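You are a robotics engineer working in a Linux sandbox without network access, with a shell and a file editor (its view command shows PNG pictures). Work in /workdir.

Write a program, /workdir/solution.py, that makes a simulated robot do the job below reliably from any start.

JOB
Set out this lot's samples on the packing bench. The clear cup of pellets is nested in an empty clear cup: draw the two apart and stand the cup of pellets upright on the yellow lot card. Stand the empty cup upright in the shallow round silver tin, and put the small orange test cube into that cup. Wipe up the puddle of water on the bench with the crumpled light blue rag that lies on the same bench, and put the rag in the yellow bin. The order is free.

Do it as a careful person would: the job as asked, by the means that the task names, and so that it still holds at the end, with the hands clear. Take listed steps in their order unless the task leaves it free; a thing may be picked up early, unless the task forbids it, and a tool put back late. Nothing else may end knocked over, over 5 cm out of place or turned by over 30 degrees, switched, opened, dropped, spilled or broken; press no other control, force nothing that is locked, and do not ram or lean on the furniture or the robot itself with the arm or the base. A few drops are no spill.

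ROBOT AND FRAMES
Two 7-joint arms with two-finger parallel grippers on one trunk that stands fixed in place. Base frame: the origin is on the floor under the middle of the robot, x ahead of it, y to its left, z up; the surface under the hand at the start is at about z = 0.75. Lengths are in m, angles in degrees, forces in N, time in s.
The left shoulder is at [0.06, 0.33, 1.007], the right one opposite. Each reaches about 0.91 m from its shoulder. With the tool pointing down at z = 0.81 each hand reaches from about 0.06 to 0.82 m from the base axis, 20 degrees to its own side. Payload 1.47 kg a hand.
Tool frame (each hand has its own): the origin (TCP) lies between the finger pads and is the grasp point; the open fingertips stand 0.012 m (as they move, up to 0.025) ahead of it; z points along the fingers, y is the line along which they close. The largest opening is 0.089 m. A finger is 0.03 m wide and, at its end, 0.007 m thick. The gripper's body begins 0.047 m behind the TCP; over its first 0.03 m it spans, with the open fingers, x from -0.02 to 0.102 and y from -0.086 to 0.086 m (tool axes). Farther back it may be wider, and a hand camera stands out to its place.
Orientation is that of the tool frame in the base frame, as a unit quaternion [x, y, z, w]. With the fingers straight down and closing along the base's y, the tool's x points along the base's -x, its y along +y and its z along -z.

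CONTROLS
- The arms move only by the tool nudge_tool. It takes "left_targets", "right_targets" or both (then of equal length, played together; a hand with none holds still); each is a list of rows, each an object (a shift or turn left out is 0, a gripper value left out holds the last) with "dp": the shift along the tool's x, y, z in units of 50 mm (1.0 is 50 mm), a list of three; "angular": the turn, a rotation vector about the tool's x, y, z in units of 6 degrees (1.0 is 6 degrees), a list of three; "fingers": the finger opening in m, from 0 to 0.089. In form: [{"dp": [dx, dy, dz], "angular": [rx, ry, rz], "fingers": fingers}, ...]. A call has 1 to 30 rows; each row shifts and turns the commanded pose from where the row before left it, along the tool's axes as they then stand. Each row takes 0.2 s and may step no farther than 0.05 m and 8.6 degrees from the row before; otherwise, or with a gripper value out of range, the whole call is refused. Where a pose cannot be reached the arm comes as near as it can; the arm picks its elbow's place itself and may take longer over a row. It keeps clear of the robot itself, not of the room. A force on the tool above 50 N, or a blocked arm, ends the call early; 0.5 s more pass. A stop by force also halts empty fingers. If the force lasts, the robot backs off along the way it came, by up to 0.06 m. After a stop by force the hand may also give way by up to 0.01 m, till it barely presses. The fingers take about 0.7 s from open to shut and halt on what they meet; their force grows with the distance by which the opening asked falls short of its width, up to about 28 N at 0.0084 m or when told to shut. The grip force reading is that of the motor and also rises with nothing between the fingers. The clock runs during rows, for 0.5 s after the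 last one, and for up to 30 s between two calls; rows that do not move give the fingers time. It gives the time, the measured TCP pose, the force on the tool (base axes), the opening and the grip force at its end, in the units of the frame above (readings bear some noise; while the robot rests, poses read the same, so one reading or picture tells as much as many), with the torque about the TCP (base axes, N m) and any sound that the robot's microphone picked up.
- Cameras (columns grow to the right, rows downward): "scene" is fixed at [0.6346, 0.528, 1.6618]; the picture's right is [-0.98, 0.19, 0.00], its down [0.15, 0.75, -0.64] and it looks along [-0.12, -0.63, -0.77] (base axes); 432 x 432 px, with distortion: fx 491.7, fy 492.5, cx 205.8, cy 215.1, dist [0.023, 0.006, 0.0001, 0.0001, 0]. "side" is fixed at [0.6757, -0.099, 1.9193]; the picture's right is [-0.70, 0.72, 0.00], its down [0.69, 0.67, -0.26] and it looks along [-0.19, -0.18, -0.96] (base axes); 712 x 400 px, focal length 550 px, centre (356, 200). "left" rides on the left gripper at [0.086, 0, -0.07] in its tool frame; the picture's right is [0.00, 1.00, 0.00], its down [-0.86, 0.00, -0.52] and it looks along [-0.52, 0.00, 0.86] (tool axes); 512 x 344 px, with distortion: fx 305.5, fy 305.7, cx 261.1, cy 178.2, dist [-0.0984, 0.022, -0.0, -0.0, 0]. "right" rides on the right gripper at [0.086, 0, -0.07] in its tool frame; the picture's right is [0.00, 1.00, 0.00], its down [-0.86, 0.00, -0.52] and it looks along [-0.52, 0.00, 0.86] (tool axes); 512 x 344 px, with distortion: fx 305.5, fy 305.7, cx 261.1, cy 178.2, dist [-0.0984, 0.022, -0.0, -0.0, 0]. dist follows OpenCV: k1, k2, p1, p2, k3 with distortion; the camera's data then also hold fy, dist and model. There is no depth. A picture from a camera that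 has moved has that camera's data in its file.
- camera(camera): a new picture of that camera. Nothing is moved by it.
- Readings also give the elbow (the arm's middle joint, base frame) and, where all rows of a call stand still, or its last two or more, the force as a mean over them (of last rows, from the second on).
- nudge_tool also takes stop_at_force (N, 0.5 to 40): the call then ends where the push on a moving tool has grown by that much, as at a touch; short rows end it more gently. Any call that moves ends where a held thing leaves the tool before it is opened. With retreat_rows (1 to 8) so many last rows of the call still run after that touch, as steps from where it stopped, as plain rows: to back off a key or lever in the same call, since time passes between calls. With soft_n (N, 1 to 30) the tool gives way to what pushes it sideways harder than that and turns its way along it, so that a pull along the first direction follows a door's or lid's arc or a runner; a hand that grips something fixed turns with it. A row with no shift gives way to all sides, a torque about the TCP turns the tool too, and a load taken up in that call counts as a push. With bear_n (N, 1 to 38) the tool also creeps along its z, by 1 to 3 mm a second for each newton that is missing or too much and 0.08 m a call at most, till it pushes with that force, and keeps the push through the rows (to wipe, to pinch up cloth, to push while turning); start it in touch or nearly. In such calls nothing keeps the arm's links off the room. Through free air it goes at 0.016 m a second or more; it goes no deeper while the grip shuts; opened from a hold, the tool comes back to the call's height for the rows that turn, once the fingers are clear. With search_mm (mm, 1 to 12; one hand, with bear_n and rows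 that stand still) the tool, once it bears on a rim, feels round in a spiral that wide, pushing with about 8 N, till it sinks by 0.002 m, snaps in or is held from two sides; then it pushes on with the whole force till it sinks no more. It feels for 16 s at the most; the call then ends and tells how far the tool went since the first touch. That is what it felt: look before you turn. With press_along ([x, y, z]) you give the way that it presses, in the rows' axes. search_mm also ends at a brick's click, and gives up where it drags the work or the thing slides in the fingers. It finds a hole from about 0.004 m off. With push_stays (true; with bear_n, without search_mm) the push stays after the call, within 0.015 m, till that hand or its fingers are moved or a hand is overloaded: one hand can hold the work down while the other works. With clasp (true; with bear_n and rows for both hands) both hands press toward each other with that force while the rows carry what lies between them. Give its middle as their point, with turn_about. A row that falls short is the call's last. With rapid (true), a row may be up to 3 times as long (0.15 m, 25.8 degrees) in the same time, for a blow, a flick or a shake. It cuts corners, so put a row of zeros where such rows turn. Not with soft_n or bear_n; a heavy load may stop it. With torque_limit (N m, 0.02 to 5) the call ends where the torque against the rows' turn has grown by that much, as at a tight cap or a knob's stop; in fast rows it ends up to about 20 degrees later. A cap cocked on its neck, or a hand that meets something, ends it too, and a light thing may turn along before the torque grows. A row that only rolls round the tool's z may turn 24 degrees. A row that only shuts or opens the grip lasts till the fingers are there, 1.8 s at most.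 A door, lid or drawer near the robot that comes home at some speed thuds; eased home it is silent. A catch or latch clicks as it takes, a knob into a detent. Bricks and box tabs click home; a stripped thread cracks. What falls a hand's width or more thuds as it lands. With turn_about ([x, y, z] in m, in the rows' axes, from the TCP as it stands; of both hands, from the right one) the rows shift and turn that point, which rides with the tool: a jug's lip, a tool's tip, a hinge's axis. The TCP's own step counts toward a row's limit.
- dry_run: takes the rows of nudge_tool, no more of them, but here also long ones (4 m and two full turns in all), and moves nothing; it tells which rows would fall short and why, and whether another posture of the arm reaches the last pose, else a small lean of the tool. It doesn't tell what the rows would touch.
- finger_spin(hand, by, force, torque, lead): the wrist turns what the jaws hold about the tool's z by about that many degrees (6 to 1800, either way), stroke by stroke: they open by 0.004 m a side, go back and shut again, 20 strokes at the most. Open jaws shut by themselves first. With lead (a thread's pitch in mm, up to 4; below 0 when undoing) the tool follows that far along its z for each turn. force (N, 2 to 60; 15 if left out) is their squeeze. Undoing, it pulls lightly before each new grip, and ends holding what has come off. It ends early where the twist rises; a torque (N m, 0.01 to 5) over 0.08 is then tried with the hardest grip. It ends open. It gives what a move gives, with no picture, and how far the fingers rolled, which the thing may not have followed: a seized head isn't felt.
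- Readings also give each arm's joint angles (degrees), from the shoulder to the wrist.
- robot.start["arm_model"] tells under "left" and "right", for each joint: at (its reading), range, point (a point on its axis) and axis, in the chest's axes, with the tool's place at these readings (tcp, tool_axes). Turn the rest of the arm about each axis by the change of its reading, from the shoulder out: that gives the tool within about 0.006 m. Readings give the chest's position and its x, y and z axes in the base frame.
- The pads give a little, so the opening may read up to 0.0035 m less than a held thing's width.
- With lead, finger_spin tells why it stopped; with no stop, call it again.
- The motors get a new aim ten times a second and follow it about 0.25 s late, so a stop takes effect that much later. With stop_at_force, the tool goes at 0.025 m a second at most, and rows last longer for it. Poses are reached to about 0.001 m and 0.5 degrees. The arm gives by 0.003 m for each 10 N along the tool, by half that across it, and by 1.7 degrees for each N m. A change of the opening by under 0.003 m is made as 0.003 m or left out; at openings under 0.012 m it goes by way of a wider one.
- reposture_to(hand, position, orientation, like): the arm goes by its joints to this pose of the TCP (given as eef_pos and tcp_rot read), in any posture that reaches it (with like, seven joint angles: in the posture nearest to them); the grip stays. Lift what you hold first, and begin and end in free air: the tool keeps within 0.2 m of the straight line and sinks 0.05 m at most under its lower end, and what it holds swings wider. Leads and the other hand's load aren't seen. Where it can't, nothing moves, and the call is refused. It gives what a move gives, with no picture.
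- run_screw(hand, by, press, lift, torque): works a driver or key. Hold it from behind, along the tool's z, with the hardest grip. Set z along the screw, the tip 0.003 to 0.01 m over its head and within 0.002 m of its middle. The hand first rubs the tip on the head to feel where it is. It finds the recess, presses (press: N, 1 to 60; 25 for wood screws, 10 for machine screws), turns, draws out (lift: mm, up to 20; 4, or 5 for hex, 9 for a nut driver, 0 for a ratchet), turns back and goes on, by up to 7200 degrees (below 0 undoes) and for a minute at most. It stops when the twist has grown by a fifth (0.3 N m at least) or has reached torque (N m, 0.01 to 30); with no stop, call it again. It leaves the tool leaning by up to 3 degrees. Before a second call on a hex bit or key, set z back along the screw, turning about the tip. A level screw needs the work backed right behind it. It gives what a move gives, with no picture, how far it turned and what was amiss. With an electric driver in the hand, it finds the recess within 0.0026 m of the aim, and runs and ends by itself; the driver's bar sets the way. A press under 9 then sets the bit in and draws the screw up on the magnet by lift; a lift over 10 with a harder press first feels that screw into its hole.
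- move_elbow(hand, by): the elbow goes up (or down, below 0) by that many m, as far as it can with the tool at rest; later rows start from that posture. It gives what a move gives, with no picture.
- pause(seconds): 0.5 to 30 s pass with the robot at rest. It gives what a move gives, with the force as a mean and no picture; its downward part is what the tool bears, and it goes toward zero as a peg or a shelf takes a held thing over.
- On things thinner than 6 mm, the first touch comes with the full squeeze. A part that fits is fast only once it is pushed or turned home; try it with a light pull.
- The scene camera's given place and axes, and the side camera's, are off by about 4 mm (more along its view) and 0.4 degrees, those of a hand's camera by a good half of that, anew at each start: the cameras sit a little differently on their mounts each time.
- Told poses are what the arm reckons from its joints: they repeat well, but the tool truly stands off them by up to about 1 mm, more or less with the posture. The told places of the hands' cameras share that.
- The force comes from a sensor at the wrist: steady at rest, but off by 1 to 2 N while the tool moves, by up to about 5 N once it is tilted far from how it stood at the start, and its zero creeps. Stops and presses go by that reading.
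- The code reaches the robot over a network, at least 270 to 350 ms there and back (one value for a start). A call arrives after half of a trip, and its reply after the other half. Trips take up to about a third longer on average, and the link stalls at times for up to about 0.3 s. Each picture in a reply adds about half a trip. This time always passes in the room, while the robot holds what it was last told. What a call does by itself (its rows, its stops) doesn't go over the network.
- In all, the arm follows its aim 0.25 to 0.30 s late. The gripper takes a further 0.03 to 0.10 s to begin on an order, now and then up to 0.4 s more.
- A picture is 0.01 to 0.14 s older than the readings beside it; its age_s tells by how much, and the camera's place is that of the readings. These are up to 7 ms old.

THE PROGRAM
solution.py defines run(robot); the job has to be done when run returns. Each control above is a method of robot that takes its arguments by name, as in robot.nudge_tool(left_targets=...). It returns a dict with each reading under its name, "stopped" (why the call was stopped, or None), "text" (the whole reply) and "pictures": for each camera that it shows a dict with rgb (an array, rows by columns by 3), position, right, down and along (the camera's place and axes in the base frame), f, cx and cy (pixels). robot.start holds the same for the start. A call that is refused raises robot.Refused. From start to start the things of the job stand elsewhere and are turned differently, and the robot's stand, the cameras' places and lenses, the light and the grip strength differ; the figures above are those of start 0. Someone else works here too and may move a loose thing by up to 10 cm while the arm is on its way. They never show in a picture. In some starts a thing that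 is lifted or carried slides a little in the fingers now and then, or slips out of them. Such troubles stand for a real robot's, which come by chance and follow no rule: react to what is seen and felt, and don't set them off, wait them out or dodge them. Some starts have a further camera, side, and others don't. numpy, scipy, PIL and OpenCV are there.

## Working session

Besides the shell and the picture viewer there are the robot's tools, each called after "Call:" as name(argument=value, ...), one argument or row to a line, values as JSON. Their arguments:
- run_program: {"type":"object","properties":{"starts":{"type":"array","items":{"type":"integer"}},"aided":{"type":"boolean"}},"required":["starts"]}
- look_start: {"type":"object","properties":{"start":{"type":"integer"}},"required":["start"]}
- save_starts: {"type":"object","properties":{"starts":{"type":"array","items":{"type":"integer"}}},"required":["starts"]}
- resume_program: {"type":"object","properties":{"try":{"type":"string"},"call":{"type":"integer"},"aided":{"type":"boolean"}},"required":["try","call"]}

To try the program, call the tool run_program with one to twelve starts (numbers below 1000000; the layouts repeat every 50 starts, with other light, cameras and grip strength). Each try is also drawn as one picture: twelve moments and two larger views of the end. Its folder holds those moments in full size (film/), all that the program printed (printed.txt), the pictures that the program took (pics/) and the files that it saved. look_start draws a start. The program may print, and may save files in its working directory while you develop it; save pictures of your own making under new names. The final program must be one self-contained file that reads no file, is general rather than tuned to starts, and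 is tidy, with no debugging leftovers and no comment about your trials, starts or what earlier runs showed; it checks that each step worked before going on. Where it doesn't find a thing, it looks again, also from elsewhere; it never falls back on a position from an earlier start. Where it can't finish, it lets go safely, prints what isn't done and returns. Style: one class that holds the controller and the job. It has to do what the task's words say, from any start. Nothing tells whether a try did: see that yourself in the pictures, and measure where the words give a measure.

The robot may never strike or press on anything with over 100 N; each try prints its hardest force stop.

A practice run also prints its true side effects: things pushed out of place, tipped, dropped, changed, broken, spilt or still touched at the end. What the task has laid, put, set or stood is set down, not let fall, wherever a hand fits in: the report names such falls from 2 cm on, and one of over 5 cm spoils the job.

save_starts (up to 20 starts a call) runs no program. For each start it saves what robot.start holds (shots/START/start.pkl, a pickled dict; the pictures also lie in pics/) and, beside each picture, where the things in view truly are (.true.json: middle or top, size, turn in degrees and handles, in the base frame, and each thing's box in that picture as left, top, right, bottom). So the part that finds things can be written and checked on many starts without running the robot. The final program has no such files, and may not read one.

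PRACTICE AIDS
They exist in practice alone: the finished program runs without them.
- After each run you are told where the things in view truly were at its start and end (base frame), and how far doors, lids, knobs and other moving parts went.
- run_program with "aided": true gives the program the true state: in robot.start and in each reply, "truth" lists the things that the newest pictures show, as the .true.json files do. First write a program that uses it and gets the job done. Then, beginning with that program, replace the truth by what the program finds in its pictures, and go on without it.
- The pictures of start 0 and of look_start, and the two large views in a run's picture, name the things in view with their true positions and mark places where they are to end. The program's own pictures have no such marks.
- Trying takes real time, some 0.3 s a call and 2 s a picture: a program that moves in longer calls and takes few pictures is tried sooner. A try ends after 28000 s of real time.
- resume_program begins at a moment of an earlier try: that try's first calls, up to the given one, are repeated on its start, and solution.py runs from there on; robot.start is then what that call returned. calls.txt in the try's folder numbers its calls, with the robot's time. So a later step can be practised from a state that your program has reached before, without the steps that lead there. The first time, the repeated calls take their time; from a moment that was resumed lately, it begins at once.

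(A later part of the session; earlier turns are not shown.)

```bash
cd /workdir && ls && cat build.sh && cat p0_head.py && cat p1_arm.py
```

```text
build.sh
dev.py
e1.py
e2.py
e3.py
e4.py
e5.py
e6.py
e7.py
fing.py
geo.py
geomfit.py
job.py
lg.sh
lib.py
mk.sh
mont.py
off.py
offl.py
p0_head.py
p1_arm.py
p2_vision.py
p3_job.py
pick.py
pics
runs
shots
show.py
sm.py
solution.py
start0
stats.py
summ.py
t1.py
t2.py
t3.py
t4.py
t5.py
t6.py
t7.py
t8.py
truth.py
v
#!/bin/bash
cd /workdir
cat p0_head.py p1_arm.py p2_vision.py p3_job.py > job.py
if [ "$1" = final ]; then cp job.py solution.py; else cat job.py dev.py > solution.py; fi
python3 -c "import ast;ast.parse(open('solution.py').read())"
"""Set out a lot's samples on the packing bench and wipe up a puddle.

The left hand parts the cups, stands them on the card and in the tin and puts
the cube in the empty cup. The right hand wipes and bins the rag. Everything is
found in the hand cameras' pictures, and found again just before it is touched.

A pose is (x, y, z, yaw, pitch): the TCP in the base frame, in m, and the turn
of the downward tool in degrees. At yaw 0 the camera looks along the base's x;
a positive pitch swings the fingers away from the camera.
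"""
from collections import namedtuple
from types import SimpleNamespace

import cv2
import numpy as np
from scipy import ndimage
from scipy.spatial.transform import Rotation

BENCH = 0.75
SHOULDER = {"left": np.array([0.06, 0.33]), "right": np.array([0.06, -0.33])}
SIDE = {"left": 1, "right": -1}
OPEN = 0.089
CELL = 0.002  # side of a cell in a plan view of the bench

# Half sizes in m. A round thing has a radius at its foot and one at its top, a
# box has a half length and a half width.
Shape = namedtuple("Shape", "round a b height")
SHAPES = {
    "pellet cup": Shape(True, 0.0285, 0.0338, 0.090),
    "empty cup": Shape(True, 0.032, 0.0395, 0.080),
    "tin": Shape(True, 0.0415, 0.046, 0.023),
    "card": Shape(False, 0.0635, 0.038, 0.001),
    "cube": Shape(False, 0.010, 0.010, 0.020),
    "bin": Shape(False, 0.060, 0.050, 0.075),
}
CUPS = ("pellet cup", "empty cup")
FLOOR = 0.004  # thickness of the tin's and the empty cup's bottom
HOLD_DEPTH = {"pellet cup": 0.012, "empty cup": 0.022, "cube": 0.009}  # fingertips below the thing's top
SQUEEZE = 0.009  # how far the opening asked lies under its width

# Where each hand looks when it searches the bench.
LOOKOUTS = {
    "left": [(0.35, 0.30), (0.35, -0.02), (0.36, 0.52), (0.50, 0.12), (0.25, 0.12), (0.30, -0.18)],
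    "right": [(0.38, -0.24), (0.66, -0.42), (0.62, -0.20), (0.35, -0.02), (0.40, -0.42)],
}
PARKED = {"left": (0.36, 0.36, 1.10, 25, 0), "right": (0.38, -0.44, 1.12, -25, 0)}

Step = namedtuple("Step", "task hand work check")


class Setback(Exception):
    """A step did not work out and may be tried again."""


class SampleJob:
    """Controls the robot and does the job."""

    def __init__(self, robot):
        self.robot = robot
        self.reading = robot.start
        self.aim = {hand: self.measured(hand) for hand in SIDE}
        self.mount = {hand: np.zeros(3) for hand in SIDE}  # camera shifts in the tool frames
        self.wood = {}  # the bench's colour in each hand camera
        self.held = dict.fromkeys(SIDE)
        self.taken_at = {}  # the pose at which each hand took what it holds
        self.spot = {}  # (x, y, yaw) of each thing as last seen
        self.base = dict.fromkeys(SHAPES, BENCH)  # height of each thing's foot
        self.base["pellet cup"] += FLOOR
        self.hang = {}  # how far a held thing's foot is below the TCP
        self.nested = True
        self.puddle = self.wet = None  # plan cells of the water as first and as last seen

    # ----------------------------------------------------------------- arms

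    def measured(self, hand):
        return (np.array(self.reading[hand + "_eef_pos"]),
                Rotation.from_quat(self.reading[hand + "_tcp_rot"]))

    @staticmethod
    def attitude(yaw, pitch):
        return Rotation.from_euler("ZY", [yaw, 180 - pitch], degrees=True)

    @staticmethod
    def bearing(hand, point):
        """Direction in degrees and distance of a point from the hand's shoulder, seen from above."""
        x, y = np.asarray(point[:2]) - SHOULDER[hand]
        return np.degrees(np.arctan2(y, x)), np.hypot(x, y)

    def easy_yaw(self, hand, point):
        """The yaw nearest to facing away from the shoulder that the wrist allows with room to spare."""
        return self.bearing(hand, point)[0] + SIDE[hand] * 15

    def pose(self, hand):
        """The commanded pose, its yaw counted the way the wrist has turned."""
        position, rotation = self.aim[hand]
        x_axis, y_axis, z_axis = rotation.as_matrix().T
        wrist = self.bearing(hand, position)[0] + SIDE[hand] * (self.reading[hand + "_joint angles"][6] + 165)
        yaw = wrist + (np.degrees(np.arctan2(-y_axis[0], y_axis[1])) - wrist + 180) % 360 - 180
        return np.array([*position, yaw, np.degrees(np.arctan2(-x_axis[2], -z_axis[2]))])

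    def rows(self, hand, poses):
        """The rows that lead the hand through these poses, and the aim that they leave."""
        position, rotation = self.aim[hand]
        rows = []
        for pose in poses:
            turned = self.attitude(*pose[3:])
            rows.append({"dp": (rotation.inv().apply(pose[:3] - position) / 0.05).tolist(),
                         "angular": ((rotation.inv() * turned).as_rotvec(degrees=True) / 6).tolist()})
            position, rotation = pose[:3], turned
        return rows, (position, rotation)

    def play(self, hand, poses, fingers=None, **options):
        """Run one row per pose. Returns whether a touch that was asked for ended them."""
        rows, aim = self.rows(hand, poses)
        if fingers is not None:
            rows[0]["fingers"] = float(fingers)
        self.reading = self.robot.nudge_tool(**{hand + "_targets": rows}, **options)
        position, rotation = self.measured(hand)
        stopped = self.reading["stopped"]
        miss = np.linalg.norm(position - aim[0])
        on_aim = not stopped and miss < 0.002 and (rotation.inv() * aim[1]).magnitude() < 0.02
        self.aim[hand] = aim if on_aim else (position, rotation)
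        if stopped and "as much as was asked" not in stopped:
            raise Setback(stopped)
        if not stopped and miss > 0.02:
            raise Setback(f"the {hand} arm does not reach far enough")
        return bool(stopped)

    def move(self, hand, goal, speed=0.22, **options):
        """Go straight to a pose, easing in and out, at no more than this speed in m/s."""
        start, goal = self.pose(hand), np.array(goal, float)
        way = goal - start
        count = max(np.linalg.norm(way[:3]) / (0.2 * speed), np.linalg.norm(way[3:]) / 7.5)
        count = max(1, int(np.ceil(count * np.pi / 2)))
        if count > 30:
            return (self.move(hand, start + way / 2, speed, **options)
                    or self.move(hand, goal, speed, **options))
        shares = (1 - np.cos(np.pi * np.arange(1, count + 1) / count)) / 2
        return self.play(hand, start + shares[:, None] * way, **options)

    def lift(self, hand, z, speed=0.22):
        """Go straight up to at least this height."""
        pose = self.pose(hand)
        if pose[2] < z - 0.002:
            pose[2] = z
            self.move(hand, pose, speed)

    def travel(self, hand, goal, speed=0.22, **options):
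        """Go to a pose by a way that passes over everything that stands on the bench."""
        goal = np.array(goal, float)
        level = BENCH + (0.205 if self.held[hand] in ("pellet cup", "empty cup", "rag") else 0.15)
        self.lift(hand, level, speed)
        self.move(hand, [*goal[:2], max(goal[2], level), *goal[3:]], speed, **options)
        if goal[2] < level:
            self.move(hand, goal, speed)

    def settle(self, hand, place):
        """Go level to a nearby (x, y), taking out what the arm falls short by."""
        for _ in range(2):
            error = place[:2] - self.measured(hand)[0][:2]
            if np.linalg.norm(error) < 0.0012:
                return
            self.move(hand, self.pose(hand) + (*error, 0, 0, 0), 0.05)

    def lower(self, hand, z, force, speed=0.02):
        """Go straight down to this height at most. Returns whether the hand touched something."""
        start = self.pose(hand)
        goal = np.array([*start[:2], z, *start[3:]])
        count = int(np.clip(np.ceil(abs(start[2] - z) / (0.2 * speed)), 1, 30))
        return self.play(hand, np.linspace(start, goal, count + 1)[1:], stop_at_force=force)

    def grip(self, hand, opening):
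        """Ask for a finger opening and return the one that was reached."""
        self.reading = self.robot.nudge_tool(**{hand + "_targets": [{"fingers": float(opening)}, {}]})
        return self.reading[hand + "_gripper_width"]

    def reachable(self, hand, goal):
        poses = np.linspace(self.pose(hand), goal, 13)[1:]
        return "short" not in self.robot.dry_run(**{hand + "_targets": self.rows(hand, poses)[0]})["text"]

    @staticmethod
    def fingertip(opening):
        """How far the fingertips stand ahead of the TCP; their links swing forward as they close."""
        return np.sqrt(0.055 ** 2 - (opening / 2 - 0.009) ** 2) - 0.030

    def finger_points(self, opening):
        """Corner points of both fingers in the tool frame."""
        tip, pad = self.fingertip(opening), opening / 2
        profile = [(0, 0), (0.007, 0), (0.013, 0.012), (0.017, 0.046), (0.045, 0.07), (0, 0.07)]
        return np.array([[(x, side * (pad + out), tip - back) for out, back in profile for x in (-0.015, 0.015)]
                         for side in (-1, 1)])

    def hand_points(self, opening):
        """Points on the outside of fingers, gripper body and camera in the tool frame."""
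        body = [(x, y, -0.048) for x in (-0.027, 0.027) for y in (-0.053, -0.026, 0, 0.026, 0.053)]
        fittings = [(x, y, z) for x, z in ((0.107, -0.078), (0.086, -0.063), (-0.06, -0.08)) for y in (-0.017, 0.017)]
        return np.vstack([*self.finger_points(opening), body, fittings])
```

```bash
cd /workdir && cat p2_vision.py
```

```text
    # ------------------------------------------------------------- pictures

    def look(self, hand):
        """A new view from the hand's camera."""
        view = self.develop(hand, self.robot.camera(camera=hand)["pictures"][hand], self.reading)
        name = self.held[hand]
        if name in SHAPES:
            self.hide_thing(view, name, (*view.tcp[:2], self.pose(hand)[3]), view.tcp[2] - self.hang[name])
        return view

    def develop(self, hand, picture, reading):
        """Turn a hand camera's picture into a view.

        A view has the camera's geometry and maps of logarithms, relative to the
        bare bench: light, red over green, blue over green, and the red that
        bare bench would have lost to overexposure (burnt).
        """
        rgb = cv2.GaussianBlur(picture["rgb"].astype(np.float32), (0, 0), 0.8)
        red, light, blue = np.log(rgb + 4).transpose(2, 0, 1)
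        red, blue = red - light, blue - light
        sound = (rgb[..., 0] < 246) & (rgb[..., 1] > 0.6 * np.percentile(rgb[..., 1], 75))
        if hand not in self.wood:
            count, reds, blues = np.histogram2d(red[sound], blue[sound], 20, [(-0.01, 0.2), (-0.55, -0.18)])
            i, j = np.unravel_index(ndimage.gaussian_filter(count, 1.5).argmax(), count.shape)
            self.wood[hand] = reds[i:i + 2].mean(), blues[j:j + 2].mean()
        wood_red, wood_blue = self.wood[hand]
        bare = sound & (np.abs(red - wood_red) < 0.04) & (np.abs(blue - wood_blue) < 0.07)
        if bare.sum() > 2000:
            wood_red, wood_blue = np.median(red[bare]), np.median(blue[bare])
        red, blue = red - wood_red, blue - wood_blue
        lost_green = np.maximum(blue, 0) * (rgb[..., 1] > 246)
        burnt = np.maximum(lost_green - red, 0) * (rgb[..., 0] > 246)
        light = light + lost_green
        red = red + 0.25 * (rgb[..., 0] > 246) * (red > 0.13)  # reddish things lose their red first
        bare |= burnt > 0
        tcp = np.array(reading[hand + "_eef_pos"])
        tool = Rotation.from_quat(reading[hand + "_tcp_rot"]).as_matrix()
        view = SimpleNamespace(
            light=light - np.median(light[bare] if bare.any() else light), red=red, blue=blue, burnt=burnt,
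            tcp=tcp, tool=tool, opening=reading[hand + "_gripper_width"],
            place=picture["position"] + tool @ self.mount[hand],
            axes=np.array([picture["right"], picture["down"], picture["along"]]),
            focal=np.array([picture["f"], picture.get("fy", picture["f"])]),
            centre=np.array([picture["cx"], picture["cy"]]),
            dist=picture.get("dist", np.zeros(5)),
            clear=np.ones(light.shape, np.float32))
        for finger in self.finger_points(view.opening):
            self.hide(view, tcp + finger @ tool.T)
        return view

    def hide(self, view, points):
        """Mark what lies behind the hull of these points as unseen."""
        hull = cv2.convexHull(np.round(self.project(view, points)).astype(np.int32))
        cv2.fillConvexPoly(view.clear, hull, 0)
        cv2.polylines(view.clear, [hull], True, 0, 14)

    def hide_thing(self, view, name, spot, base):
        foot, top, _ = self.rings(name, spot, base)
        self.hide(view, np.vstack([foot[0], top[0]]))

    @staticmethod
    def project(view, points):
        """The pixel places of points in the base frame."""
        local = (points - view.place) @ view.axes.T
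        depth = np.maximum(local[..., 2:], 1e-3 + np.abs(local[..., :2]).max(-1, keepdims=True) / 3)
        flat = np.where(local[..., 2:] > 0, local[..., :2] / depth, 3.0)
        square = np.minimum((flat ** 2).sum(-1, keepdims=True), 1.5)
        return flat * (1 + view.dist[0] * square + view.dist[1] * square ** 2) * view.focal + view.centre

    @staticmethod
    def sample(image, pixels):
        """The image's values at these pixel places; zero outside of it."""
        image = image.astype(np.float32, copy=False)
        return ndimage.map_coordinates(image, [pixels[..., 1], pixels[..., 0]], order=1)

    @staticmethod
    def grid(centre, spans, steps):
        """The points of a regular grid round a centre, their coordinates along the last axis."""
        axes = [c + np.arange(-round(span / step), round(span / step) + 1) * step
                for c, span, step in zip(centre, spans, steps)]
        return np.stack(np.meshgrid(*axes, indexing="ij"), -1)

    @staticmethod
    def spread(points, places):
        """The points, shifted to each of these (x, y)."""
        return np.c_[places, np.zeros(len(places))][:, None] + points

    def plan_view(self, view, images, centre, span, z=BENCH):
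        """The (x, y) of square cells round a centre, and the images as they lie on them at height z."""
        cells = self.grid((*centre[:2], z), (span, span, 0), (CELL, CELL, 1))[:, :, 0]
        pixels = self.project(view, cells)
        return cells[..., :2], [self.sample(image, pixels) for image in images]

    def calibrate(self, hand, views):
        """Find the camera's shift on its mount from the outline of the open fingers."""
        view = views[-1]
        bright = np.clip(np.exp(np.max([each.light for each in views], 0)), 0.2, 0.6)
        pad = view.opening / 2 + 0.0002
        corners = np.array([[0.0147, pad + 0.0073, -0.002], [0.0147, pad + 0.0073, 0.0114],
                            [0.0147, pad, 0.0114], [-0.0147, pad, 0.0114], [-0.0147, pad, -0.009]])
        normals = np.repeat([[0, 1, 0], [0.5, 0, 0.85], [0, -1, 0], [0, -1, 0]], 6, 0)
        edge = np.linspace(corners[:-1], corners[1:], 10, axis=1)[:, 2:-2].reshape(-1, 3)
        edge, normals = (np.vstack([part, part * (1, -1, 1)]) for part in (edge, normals))
        shift = np.zeros(3)
        for span, step, gap in ((0.009, 0.0015, 0.0015), (0.0015, 0.0005, 0.0007), (0.0006, 0.0002, 0.0005)):
            shifts = self.grid(shift, [span] * 3, [step] * 3).reshape(-1, 3)
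            outside, inside = (
                self.sample(bright, self.project(view, view.tcp + (points - shifts[:, None]) @ view.tool.T))
                for points in (edge + gap * normals, edge - gap * normals))
            shift = shifts[(outside - inside).mean(1).argmax()]
        self.mount[hand] = self.mount[hand] + shift
        for view in views:
            view.place = view.place + view.tool @ shift

    # ------------------------------------------------------- finding things

    @staticmethod
    def colouring(view, name):
        """A map that rises by about 1 across the thing's outline, and where its colour may be showing."""
        light, red, blue, burnt = view.light, view.red, view.blue, view.burnt > 0.01
        grey = blue - red
        if name == "cube":
            return np.clip(red, 0, 0.6) / 0.5, (red > 0.33) & (blue < -0.15) & (light > -1.5)
        if name == "bin":
            return np.clip(-blue, 0, 0.6) / 0.45, (blue < -0.35) & ((red > 0.06) | burnt) & (red < 0.5)
        if name == "card":
            return np.clip(-blue, -0.2, 0.5) / 0.4, (blue < -0.25) & (np.abs(red) < 0.09) & (light > -0.5) | burnt
        if name == "tin":
            silver = (grey > 0.28) & (grey < 0.65) & (light > -1.0) & (red > -0.2)
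            return np.clip(grey, 0, 0.5) / 0.4 * (red > -0.3), silver
        clear = (grey < 0.45) & (light > -1.0)
        if name == "empty cup":  # the other cup is known by its pellets, and the card may show through it
            clear &= (grey > 0.06) & (light < 0.22)
        return np.clip(grey, -1, 0.45) / 0.13, clear

    @staticmethod
    def rings(name, spots, base):
        """Foot points, top points and outward normals round a thing at each (x, y, yaw)."""
        shape = SHAPES[name]
        if shape.round:
            angle = np.radians(np.arange(0, 360, 5))
            normal = np.c_[np.cos(angle), np.sin(angle)]
            foot, top = shape.a * normal, shape.b * normal
        else:
            normal = np.repeat([[1, 0], [0, 1], [-1, 0], [0, -1]], 12, 0)
            along = np.tile(np.linspace(-0.9, 0.9, 12), 4)[:, None] * normal[:, ::-1]
            foot = top = (normal + along) * (shape.a, shape.b)
        spots = np.atleast_2d(spots)
        turns = Rotation.from_euler("z", -spots[:, 2], degrees=True).as_matrix()[:, :2]
        origin = np.c_[spots[:, :2], np.full(len(spots), base)][:, None]
        return origin + foot @ turns, origin + top @ turns + (0, 0, shape.height), normal @ turns

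    def outline_score(self, view, name, spots, gap):
        """For each spot, the contrast across the thing's outline and the share of it in the thing's colour.

        Both are sampled a gap of pixels from the outline, and fall off where under half of it is seen.
        """
        shape = SHAPES[name]
        foot, top, normal = self.rings(name, spots, self.base[name])
        flare = (shape.b - shape.a) / shape.height if shape.round else 0
        sight = view.place - foot
        facing = ((normal * sight).sum(2) - flare * sight[..., 2]) / np.linalg.norm(sight[..., :2], axis=2)
        # The outline runs along the foot of walls that face the camera and the top of the others.
        edge = foot + np.clip(0.5 - facing / 0.35, 0, 1)[..., None] * (top - foot)
        normal = normal * gap * np.linalg.norm(view.place - edge, axis=2, keepdims=True) / view.focal[0]
        inside, outside = self.project(view, edge - normal), self.project(view, edge + normal)
        rise, colour = self.colouring(view, name)
        gain = 1.5 + 1.5 * (self.sample(view.burnt, outside) > 0.05)
        contrast = np.tanh(gain * (self.sample(rise, inside) - self.sample(rise, outside)))
        seen = self.sample(view.clear, inside) * self.sample(view.clear, outside) > 0.99
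        count = np.maximum(seen.sum(1), 0.5 * seen.shape[1])
        return (contrast * seen).sum(1) / count, (self.sample(colour, inside) * seen).sum(1) / count

    def pellets_at(self, view, places):
        """Whether the dark, grainy look of pellets shows in a cup that stood at each of these places."""
        grain = np.abs(view.light - cv2.GaussianBlur(view.light, (0, 0), 2.5))
        patch = self.grid((0, 0, BENCH + 0.032), (0.012, 0.012, 0), (0.004, 0.004, 1)).reshape(-1, 3)
        pixels = self.project(view, self.spread(patch, places))
        light, grey = self.sample(view.light, pixels), self.sample(view.blue - view.red, pixels)
        grainy = np.median(self.sample(grain, pixels), 1) > 0.02
        return grainy & (light.mean(1) < -0.15) & (light.mean(1) > -0.9) & (grey.mean(1) < 0.45)

    def fit(self, view, name, near=None, within=0.13):
        """The thing's (x, y, yaw) in this view, or None; anywhere, or within a distance of a place."""
        shape, base = SHAPES[name], self.base[name]
        step = 0.004 if name == "cube" else 0.005
        centre, spans = ((0.42, 0.05), (0.28, 0.65)) if near is None else (near[:2], (within, within))
        places = self.grid(centre, spans, (step, step)).reshape(-1, 2)
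        reach = 0.75 * shape.b
        probes = self.grid((0, 0, base + shape.height / 2), (reach, reach, 0), (reach, reach, 1)).reshape(-1, 3)
        possible = np.maximum(self.colouring(view, name)[1], 1 - view.clear)
        keep = self.sample(possible, self.project(view, self.spread(probes, places))).mean(1) > 0.4
        if name in CUPS:
            keep[keep] = self.pellets_at(view, places[keep]) == (name == "pellet cup" or self.nested)
        places = places[keep]
        if not len(places):
            return None
        yaws = [0] if shape.round else np.arange(0, 90, 15) if name == "cube" else np.arange(0, 180, 10)
        spots = np.array([(x, y, yaw) for x, y in places for yaw in yaws])
        coarse = max(3.0, 0.004 * view.focal[0] / (view.place[2] - base))
        scores = np.concatenate([np.prod(self.outline_score(view, name, part, coarse), 0)
                                 for part in np.array_split(spots, len(spots) // 4000 + 1)])
        spot = spots[scores.argmax()]
        for span, step, twist, gap in ((0.005, 0.001, 2.5, 2.5), (0.001, 0.00025, 0.6, 1.5)):
            spots = self.grid(spot, (span, span, 0 if shape.round else 4 * twist), (step, step, twist)).reshape(-1, 3)
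            spot = spots[self.outline_score(view, name, spots, gap)[0].argmax()]
        contrast, colour = self.outline_score(view, name, spot, 3.0)
        self.last_fit = (contrast[0], colour[0])
        return spot if contrast[0] > 0.55 and colour[0] > 0.55 else None

    @staticmethod
    def rag_colour(view):
        return (view.red < -0.19) & (view.red > -0.55) & (view.blue > 0.18) & (view.blue < 0.65) & (view.light > -1.2)

    def fit_rag(self, view):
        """The (x, y, yaw) of the rag's middle and long axis where it lies on the bench, or None."""
        bare = (np.abs(view.red) < 0.12) & (view.light > -1.0)
        cells, (cloth, bare, clear) = self.plan_view(
            view, [self.rag_colour(view), bare, view.clear], (0.55, -0.3), 0.42, BENCH + 0.012)
        labels, _ = ndimage.label(ndimage.binary_closing(cloth * clear > 0.5, iterations=2))
        areas = np.bincount(labels.ravel())[1:] * CELL ** 2
        for label in np.argsort(-areas)[:np.count_nonzero(areas > 0.0012)] + 1:
            blob = labels == label
            ring = ndimage.binary_dilation(blob, iterations=8) & ~ndimage.binary_dilation(blob, iterations=4)
            if areas[label - 1] < 0.03 and bare[ring & (clear > 0.5)].sum() > 0.5 * ring.sum():
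                points = cells[blob]
                axis = np.linalg.eigh(np.cov(points.T))[1][:, 1]
                return np.array([*points.mean(0), np.degrees(np.arctan2(axis[1], axis[0]))])
        return None

    def wet_patches(self, view, centre, span):
        """The (x, y) of the wet cells of each patch round a centre, largest first.

        Water is a little greyer than the bench about it and, unlike a sheen, has a sharp edge.
        """
        grey = view.blue - view.red - view.burnt
        flat = (np.abs(view.red + view.burnt) < 0.12) | (view.burnt > 0)
        flat &= (grey > -0.18) & (grey < 0.27) & (view.light > -0.9) & (view.clear > 0)
        # Glints are small; the rims of other things blend into the bench and would pass for water.
        other = cv2.morphologyEx((~flat).astype(np.uint8), cv2.MORPH_OPEN, np.ones((5, 5)))
        flat &= cv2.dilate(other, np.ones((11, 11))) == 0
        cells, (grey, seen) = self.plan_view(view, [cv2.GaussianBlur(grey, (0, 0), 1), flat], centre, span)
        seen = seen > 0.5
        dry = seen & (grey < 0.07)
        for _ in range(2):
            weight = ndimage.gaussian_filter(dry.astype(float), 0.025 / CELL) + 1e-4
            excess = grey - ndimage.gaussian_filter(grey * dry, 0.025 / CELL) / weight
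            dry = seen & ~ndimage.binary_dilation(seen & (excess > 0.035), iterations=2)
        labels, count = ndimage.label(ndimage.binary_opening(seen & (excess > 0.05), np.ones((2, 2))))
        patches = []
        for label in range(1, count + 1):
            patch = labels == label
            inner = patch & ~ndimage.binary_erosion(patch, iterations=3)
            outer = seen & ndimage.binary_dilation(patch, iterations=3) & ~ndimage.binary_dilation(patch)
            if outer.any() and np.median(grey[inner]) - np.median(grey[outer]) > 0.04:
                patches.append(cells[patch])
        return sorted(patches, key=len, reverse=True)
```

```bash
cd /workdir && cat p3_job.py
```

```text
    # ------------------------------------------------- going to see a thing

    def overview(self, hand, place, height=0.23):
        """A pose from which the camera has this place well in view, past a held rag; a held cup stays upright."""
        yaw = self.easy_yaw(hand, place)
        if self.held[hand] == "rag":
            place = place[:2] + 0.11 * self.heading(yaw + 90)
        back = max(0.0, self.bearing(hand, place)[1] - 0.5)
        pitch = np.degrees(np.arctan2(back + 0.07, height + 0.08)) - 31
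        if self.held[hand] in CUPS:
            pitch = 0
        return np.array([*(np.array(place[:2]) - back * self.heading(yaw)), BENCH + height, yaw, pitch])

    @staticmethod
    def heading(yaw):
        return np.array([np.cos(np.radians(yaw)), np.sin(np.radians(yaw))])

    @staticmethod
    def apart(one, other):
        return np.hypot(one[0] - other[0], one[1] - other[1])

    def uncovered(self, view, name):
        """The view less what may cover this thing or pass for it."""
        view = SimpleNamespace(**{**vars(view), "clear": view.clear.copy()})
        other = {"card": "pellet cup", "empty cup": "tin"}.get(name)
        if other in self.spot and other != self.held["left"]:
            self.hide_thing(view, other, self.spot[other], self.base[other])
        if name == "bin":
            view.clear *= 1 - cv2.dilate(self.rag_colour(view).astype(np.uint8), np.ones((9, 9)))
        return view

    def see(self, view, name, near=None, within=0.13):
        """Note the thing's place if this view shows it. Returns whether it does."""
        names = CUPS if self.nested and name in CUPS else [name]
        outer = names[-1]  # while the cups are nested, the outer one gives the outline of both
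        spot = self.fit_rag(view) if name == "rag" else self.fit(self.uncovered(view, outer), outer, near, within)
        if spot is not None:
            self.spot.update(dict.fromkeys(names, spot))
        return spot is not None

    def see_again(self, view, name, within=0.13):
        """Whether the thing is seen near its noted place, or enough of it shows right there."""
        outer = "empty cup" if self.nested and name in CUPS else name
        return (self.see(view, name, self.spot[name], within)
                or min(self.outline_score(self.uncovered(view, outer), outer, self.spot[name], 3.0)) > 0.3)

    def see_together(self, view, name, other):
        """Whether the view shows two things that share a spot."""
        return (self.see_again(view, name)
                and (self.see(view, other, self.spot[name], 0.025) or self.see_again(view, other, 0))
                and self.apart(self.spot[name], self.spot[other]) < 0.013)

    def find(self, hand, name):
        """A view of the thing from close by; where it is not as last seen, the bench is searched."""
        known = [(self.spot[name], 0.23), (self.spot[name], 0.32)] if name in self.spot else []
        for place, height in known + [(place, 0.30) for place in LOOKOUTS[hand]]:
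            for _ in range(3):
                self.travel(hand, self.overview(hand, place, height))
                view = self.look(hand)
                if not (self.see(view, name, place, 0.04) or self.see(view, name)):
                    break
                if self.apart(self.spot[name], place) < 0.05:
                    return view
                place, height = self.spot[name], 0.23
        raise Setback(f"the {name} is nowhere to be seen")

    def survey(self):
        """Calibrate both cameras and take first note of where things are."""
        self.travel("right", PARKED["right"], fingers=OPEN)
        for hand, names in (("left", ("tin", "card", "cube", "pellet cup")), ("right", ("bin", "rag"))):
            views = []
            for place in LOOKOUTS[hand][:2]:
                self.travel(hand, self.overview(hand, place, 0.32), fingers=OPEN)
                views.append(self.look(hand))
            self.travel(hand, PARKED[hand])
            self.calibrate(hand, views)
            for view in views:
                for name in names:
                    if name not in self.spot:
                        self.see(view, name)

    def room_round(self, view, place):
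        """Plan cells round a place, and each one's distance to the nearest brown, red or dark thing."""
        solid = ((view.red > 0.11) | (view.light < -0.9)) & (view.clear > 0)
        bare = (np.abs(view.red) < 0.06) & (np.abs(view.blue) < 0.1) | (view.burnt > 0)
        cells, (solid, bare) = self.plan_view(view, [solid, bare], place, 0.16)
        past_edge = np.maximum.accumulate(bare.sum(1) > 10)[:, None]  # before the bench's edge lies the floor
        solid = ndimage.binary_opening(solid * past_edge > 0.5, iterations=2)
        if "cube" in self.spot:
            solid &= np.linalg.norm(cells - self.spot["cube"][:2], axis=2) > 0.03
        return cells, ndimage.distance_transform_edt(~solid) * CELL if solid.any() else np.ones(solid.shape)

    def choose_turn(self, hand, view, name, z, opening, turns):
        """Of these (yaw, pitch, cost), the turn within reach that gives most room and a view of the thing."""
        place = self.spot[name][:2]
        cells, room = self.room_round(view, place)
        posts = [(SHOULDER[hand], 0.08, BENCH + 0.5)] + [
            (self.spot[other][:2], SHAPES[other].b, self.base[other] + SHAPES[other].height)
            for other in (*CUPS, "tin")
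            if other in self.spot and other != self.held[hand] and self.apart(self.spot[other], place) > 0.03]
        easy = self.easy_yaw(hand, place)
        sight = np.linspace((0.086, 0, -0.10), (0, 0, 0.03), 8)  # the camera's line of sight on the way down
        ranked = []
        for yaw, pitch, cost in turns:
            swing = (SIDE[hand] * (yaw - easy) + 10) % 360 - 10
            if swing > 300:
                continue
            points = (*place, z) + self.attitude(yaw, pitch).apply(np.vstack([self.hand_points(opening), sight]))
            aside = self.sample(room, ((points[:, :2] - cells[0, 0]) / CELL)[:, ::-1])
            gaps = [np.hypot(aside, np.maximum(points[:, 2] - BENCH - SHAPES["bin"].height, 0))]
            gaps += [np.hypot(np.maximum(np.linalg.norm(points[:, :2] - middle, axis=1) - radius, 0),
                              np.maximum(points[:, 2] - top, 0)) for middle, radius, top in posts]
            tight, hidden = np.split((np.maximum(0.022 - np.min(gaps, 0), 0) / 0.022) ** 2, [-len(sight)])
            cost += swing / 360 + 6 * tight.max() + tight.sum() + hidden.max()
            ranked.append((cost, easy + SIDE[hand] * swing, pitch))
        for _, yaw, pitch in sorted(ranked)[:12]:
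            if self.reachable(hand, [*place, z, yaw, pitch]):
                return yaw, pitch
        raise Setback(f"the {name} is out of reach")

    @staticmethod
    def upright_turns():
        return [(yaw, 0, 0) for yaw in range(0, 360, 15)]

    def close_in(self, hand, name, z, opening, heights, turns):
        """Come down over a thing to these heights above z, finding it afresh at each.

        turns() gives the turns to choose from. Returns the last view.
        """
        tried = np.empty(0)
        for _ in range(4):
            view = self.find(hand, name)
            choice = [(yaw, pitch, cost + np.count_nonzero(np.cos(np.radians(tried - yaw)) > 0.7))
                      for yaw, pitch, cost in turns()]
            yaw, pitch = self.choose_turn(hand, view, name, z, opening, choice)
            tried = np.append(tried, yaw)
            for height in heights:
                before = self.spot[name]
                pose = [*before[:2], z + height, yaw, pitch]
                if height == heights[0]:
                    self.travel(hand, pose, fingers=None if self.held[hand] else opening)
                else:
                    self.move(hand, pose, 0.1)
                view = self.look(hand)
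                if not self.see_again(view, name) or self.apart(self.spot[name], before) > 0.012:
                    break
                self.settle(hand, self.spot[name])
            else:
                return view
        raise Setback(f"the {name} cannot be made out from close by")

    # -------------------------------------------------------- cups and cube

    def take(self, name, opening, heights, turns):
        """Grip a cup or the cube across its top with the left hand."""
        hand, shape = "left", SHAPES[name]
        width = 2 * shape.b
        z = self.base[name] + shape.height - HOLD_DEPTH[name] + self.fingertip(width)
        self.close_in(hand, name, z, opening, heights, turns)
        if self.lower(hand, z, 2.0):
            raise Setback(f"the fingers met something on the way down to the {name}")
        view = self.look(hand)
        if self.see(view, name, self.spot[name]) and self.apart(self.spot[name], view.tcp) > 0.008:
            raise Setback(f"the {name} is no longer between the fingers")
        if not -0.007 < self.grip(hand, width - SQUEEZE) - width < 0.009:
            self.grip(hand, opening)
            raise Setback(f"the fingers did not close on the {name}")
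        self.held[hand], self.taken_at[hand] = name, self.pose(hand)
        self.hang[name] = self.measured(hand)[0][2] - self.base[name]
        self.base[name] = BENCH

    def still_holds(self, hand):
        """Whether the fingers stand as far apart as what they took would keep them."""
        name = self.held[hand]
        least = 0.0008 if name == "rag" else 2 * SHAPES[name].b - SQUEEZE + 0.0012
        return self.reading[hand + "_gripper_width"] > least

    def check_hold(self, hand):
        if not self.still_holds(hand):
            raise Setback(f"the {self.held[hand]} slipped out of the fingers")

    def let_go(self, hand, opening):
        self.grip(hand, opening)
        self.held[hand] = None
        self.lift(hand, BENCH + 0.16, 0.12)

    def stand_cup(self, name, target, seat):
        """Take a cup and stand it on the target, whose surface is at this height."""
        hand = "left"
        if self.held[hand] != name:
            if self.nested and name == "empty cup":
                raise Setback("the cup of pellets is still in it")
            self.take(name, OPEN, (0.08, 0.025), self.upright_turns)
            self.nested = False
            self.lift(hand, BENCH + 0.205, 0.08)
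            self.check_hold(hand)
        z = seat + self.hang[name]
        self.close_in(hand, target, z, OPEN, (0.11, 0.045), self.upright_turns)
        self.check_hold(hand)
        if not self.lower(hand, z + 0.012, 1.5):
            self.lower(hand, z - 0.008, 1.2, 0.008)
        if self.measured(hand)[0][2] > z + 0.016:
            raise Setback(f"the {name} met something above the {target}")
        self.let_go(hand, OPEN)
        self.base[name], self.spot[name] = seat, np.array([*self.pose(hand)[:2], 0])

    def stand_together(self, name, other):
        """Whether a cup is seen upright on the middle of its target, from one of three sides."""
        hand = "left"
        for swing in (0, 45, 90):
            place = self.spot[name][:2]
            self.travel(hand, [*place, BENCH + 0.16, self.easy_yaw(hand, place) + swing, 0], fingers=OPEN)
            if self.see_together(self.look(hand), name, other):
                return True
        return False

    def cube_turns(self):
        """Turns for gripping the cube; a skew or a lean is worth it only where room is short."""
        return [(self.spot["cube"][2] + face + skew, pitch, abs(skew) / 8 + pitch / 12)
                for face in range(0, 360, 90) for skew in (0, -12, 12, -24, 24) for pitch in (0, 12, 22)]

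    def put_cube_in_cup(self):
        hand = "left"
        if self.held[hand] != "cube":
            self.take("cube", 0.04, (0.10, 0.03), self.cube_turns)
            self.lift(hand, BENCH + 0.15, 0.12)
            self.check_hold(hand)
        width = self.reading[hand + "_gripper_width"]
        # The knuckles flare out 0.05 m behind the fingertips, so that is how deep they go.
        z = BENCH + FLOOR + SHAPES["empty cup"].height - 0.05 + self.fingertip(width)
        view = self.close_in(hand, "tin", z, width, (0.11,), self.upright_turns)
        if not self.see_together(view, "tin", "empty cup"):
            raise Setback("the empty cup is not to be seen in the tin")
        self.settle(hand, self.spot["empty cup"])
        self.check_hold(hand)
        if self.lower(hand, z, 1.5) and self.measured(hand)[0][2] > z + 0.012:
            raise Setback("the cube met the cup's rim")
        self.let_go(hand, width + 0.006)

    def cube_is_in_cup(self):
        view = self.find("left", "tin")
        cells, (orange,) = self.plan_view(view, [view.red > 0.2], self.spot["tin"], 0.04, BENCH + 0.02)
        inside = np.linalg.norm(cells - self.spot["tin"][:2], axis=2) < 0.036
        return orange[inside].sum() * CELL ** 2 > 0.0002

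    # -------------------------------------------------------- rag and water

    def find_puddle(self):
        """The (x, y) of the puddle's cells."""
        hand = "right"
        for place in LOOKOUTS[hand][1:] + LOOKOUTS[hand][:1]:
            for _ in range(2):
                self.travel(hand, self.overview(hand, place))
                patches = self.wet_patches(self.look(hand), place, 0.24)
                if not patches or len(patches[0]) * CELL ** 2 < 0.0008:
                    break
                middle = patches[0].mean(0)
                if self.apart(middle, place) < 0.03:
                    return np.vstack([patch for patch in patches if self.apart(patch.mean(0), middle) < 0.07])
                place = middle
        raise Setback("the puddle is nowhere to be seen")

    def take_rag(self):
        """Pinch the rag's folds so that cloth stands out beyond the fingertips."""
        hand = "right"
        for _ in range(3):
            self.find(hand, "rag")
            before = self.spot["rag"]
            easy = self.easy_yaw(hand, before)
            distance = self.bearing(hand, before)[1]
            pitch = np.clip((distance - 0.68) * 230, 0, 35)
            swing = (before[2] - easy + 135) % 180 - 135
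            yaw = easy + np.clip(swing, -25 if pitch > 5 else -135, 12)
            ahead = self.fingertip(0) * np.sin(np.radians(pitch)) * self.heading(yaw)
            self.travel(hand, [*(before[:2] - ahead), BENCH + 0.09, yaw, pitch], fingers=0.065)
            if self.see(self.look(hand), "rag") and self.apart(self.spot["rag"], before) < 0.025:
                break
        else:
            raise Setback("the rag cannot be made out from close by")
        self.move(hand, [*(self.spot["rag"][:2] - ahead), BENCH + 0.06, yaw, pitch])
        self.lower(hand, BENCH + 0.034, 4.0)
        self.grip(hand, 0)
        self.held[hand], self.taken_at[hand] = "rag", self.pose(hand)
        self.lift(hand, BENCH + 0.14, 0.12)
        self.check_hold(hand)

    def wipe(self, cells):
        """Wipe over these cells in overlapping strokes across the rag's length."""
        hand = "right"
        yaw = self.easy_yaw(hand, cells.mean(0))
        axes = np.array([self.heading(yaw), self.heading(yaw + 90)])
        low, high = (cells @ axes.T).min(0), (cells @ axes.T).max(0)
        lanes = np.linspace(low[0], high[0], int((high[0] - low[0]) / 0.012) + 2)
        ends = [high[1] + 0.025, low[1] - 0.025]
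        self.travel(hand, [*np.array([lanes[0], ends[0]]) @ axes, BENCH + 0.06, yaw, 0])
        self.lower(hand, BENCH + 0.02, 3.0)
        for lane in lanes:
            start = self.pose(hand)
            first, last = (np.array([*np.array([lane, end]) @ axes, *start[2:]]) for end in ends)
            count = int(np.clip(self.apart(first, last) / 0.01, 1, 27))
            self.play(hand, [(start + first) / 2, *np.linspace(first, last, count + 1)], bear_n=5)
            self.check_hold(hand)
            ends.reverse()
        self.lift(hand, BENCH + 0.14, 0.12)

    def wipe_up(self):
        if self.puddle is None:
            self.puddle = self.wet = self.find_puddle()
        if self.held["right"] != "rag":
            self.take_rag()
        self.wipe(self.wet)

    def bench_is_dry(self):
        """Look past the held rag, from both sides, at where the puddle was, and note what is still wet."""
        hand = "right"
        middle = self.puddle.mean(0)
        radius = np.linalg.norm(self.puddle - middle, axis=1).max() + 0.06
        yaw = self.easy_yaw(hand, middle)
        wet = []
        for side in (1, -1):
            place = middle + side * 0.08 * self.heading(yaw + 90)
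            self.travel(hand, [*place, BENCH + 0.24, yaw, 0])
            wet += [patch for patch in self.wet_patches(self.look(hand), middle, radius + 0.04)
                    if len(patch) >= 6 and self.apart(patch.mean(0), middle) < radius]
        if wet:
            self.wet = np.vstack(wet)
        return not wet

    def bin_rag(self):
        hand = "right"
        if self.held[hand] != "rag":
            self.take_rag()
        z = BENCH + 0.05
        self.close_in(hand, "bin", z, 0.0, (0.16,), lambda: [(self.spot["bin"][2] + half, 0, 0) for half in (0, 180)])
        self.check_hold(hand)
        self.move(hand, [*self.pose(hand)[:2], BENCH + 0.11, *self.pose(hand)[3:]], 0.1)
        self.lower(hand, BENCH + 0.042, 2.0)
        self.let_go(hand, 0.03)

    def rag_is_in_bin(self):
        """Whether cloth shows within the bin's rim and next to none of it outside."""
        view, shape = self.find("right", "bin"), SHAPES["bin"]
        *middle, yaw = self.spot["bin"]
        cells, (cloth,) = self.plan_view(view, [self.rag_colour(view)], middle, 0.14, BENCH + shape.height)
        local = np.abs((cells - middle) @ np.array([self.heading(yaw), self.heading(yaw + 90)]).T)
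        inside = (local < (shape.a + 0.004, shape.b + 0.004)).all(2)
        labels, _ = ndimage.label(cloth > 0.5)
        rag = np.isin(labels, labels[inside]) & (labels > 0)
        return rag.sum() * CELL ** 2 > 0.001 and rag[~inside].sum() < 0.1 * rag.sum()

    # -------------------------------------------------------------- the job

    def take_stock(self, hand):
        """After a setback, make sure of what the hand holds and get it clear of things."""
        self.reading = self.robot.pause(seconds=1)
        self.aim[hand] = self.measured(hand)
        name = self.held[hand]
        if name and not self.still_holds(hand):
            self.let_go(hand, OPEN if name in CUPS else 0.03)
        if name == "pellet cup" and not self.held[hand]:
            self.travel(hand, self.overview(hand, self.spot["empty cup"]))
            self.nested = self.pellets_at(self.look(hand), self.spot["empty cup"][None, :2])[0]
            self.base[name] = BENCH + FLOOR * self.nested

    def withdraw(self, hand):
        """Set down what the hand still holds where it was taken from, and park the hand."""
        for _ in range(2):
            try:
                if self.held[hand]:
                    self.take_stock(hand)
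                if self.held[hand]:
                    self.travel(hand, self.taken_at[hand] + (0, 0, 0.09, 0, 0))
                    self.lower(hand, self.taken_at[hand][2] - 0.005, 1.5)
                    self.let_go(hand, OPEN if self.held[hand] in CUPS else 0.04)
                self.travel(hand, PARKED[hand])
                return
            except (Setback, self.robot.Refused) as setback:
                print(f"The {hand} hand could not withdraw: {setback}")

    def attempt(self, step, done):
        """Work at a step until its check passes, a few times at most. Returns what went wrong, if anything."""
        trouble = ""
        for _ in range(5):
            try:
                if trouble:
                    self.take_stock(step.hand)
                if trouble or not done:
                    step.work()
                if step.check():
                    return ""
                trouble = "it does not look done"
            except (Setback, self.robot.Refused) as setback:
                trouble = str(setback)
            self.note(trouble)
        return trouble

    def note(self, text):
        print("SETBACK", text)

    def run(self):
        steps = [
            Step("stand the cup of pellets on the card", "left",
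                 lambda: self.stand_cup("pellet cup", "card", BENCH + SHAPES["card"].height),
                 lambda: self.stand_together("pellet cup", "card")),
            Step("stand the empty cup in the tin", "left",
                 lambda: self.stand_cup("empty cup", "tin", BENCH + FLOOR),
                 lambda: self.stand_together("tin", "empty cup")),
            Step("put the cube into the empty cup", "left", self.put_cube_in_cup, self.cube_is_in_cup),
            Step("wipe up the puddle", "right", self.wipe_up, self.bench_is_dry),
            Step("put the rag in the bin", "right", self.bin_rag, self.rag_is_in_bin),
        ]
        self.survey()
        busy, troubles = "left", {}
        for step in steps + steps[:3]:  # the samples are looked over once more at the end
            if step.hand != busy or self.held["left"]:
                self.withdraw(busy)
                busy = step.hand
            troubles[step.task] = self.attempt(step, done=troubles.get(step.task) == "")
        self.withdraw(busy)
        for task, trouble in troubles.items():
            print(f"Not done: {task} ({trouble})." if trouble else f"Done: {task}.")


def run(robot):
    SampleJob(robot).run()
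```

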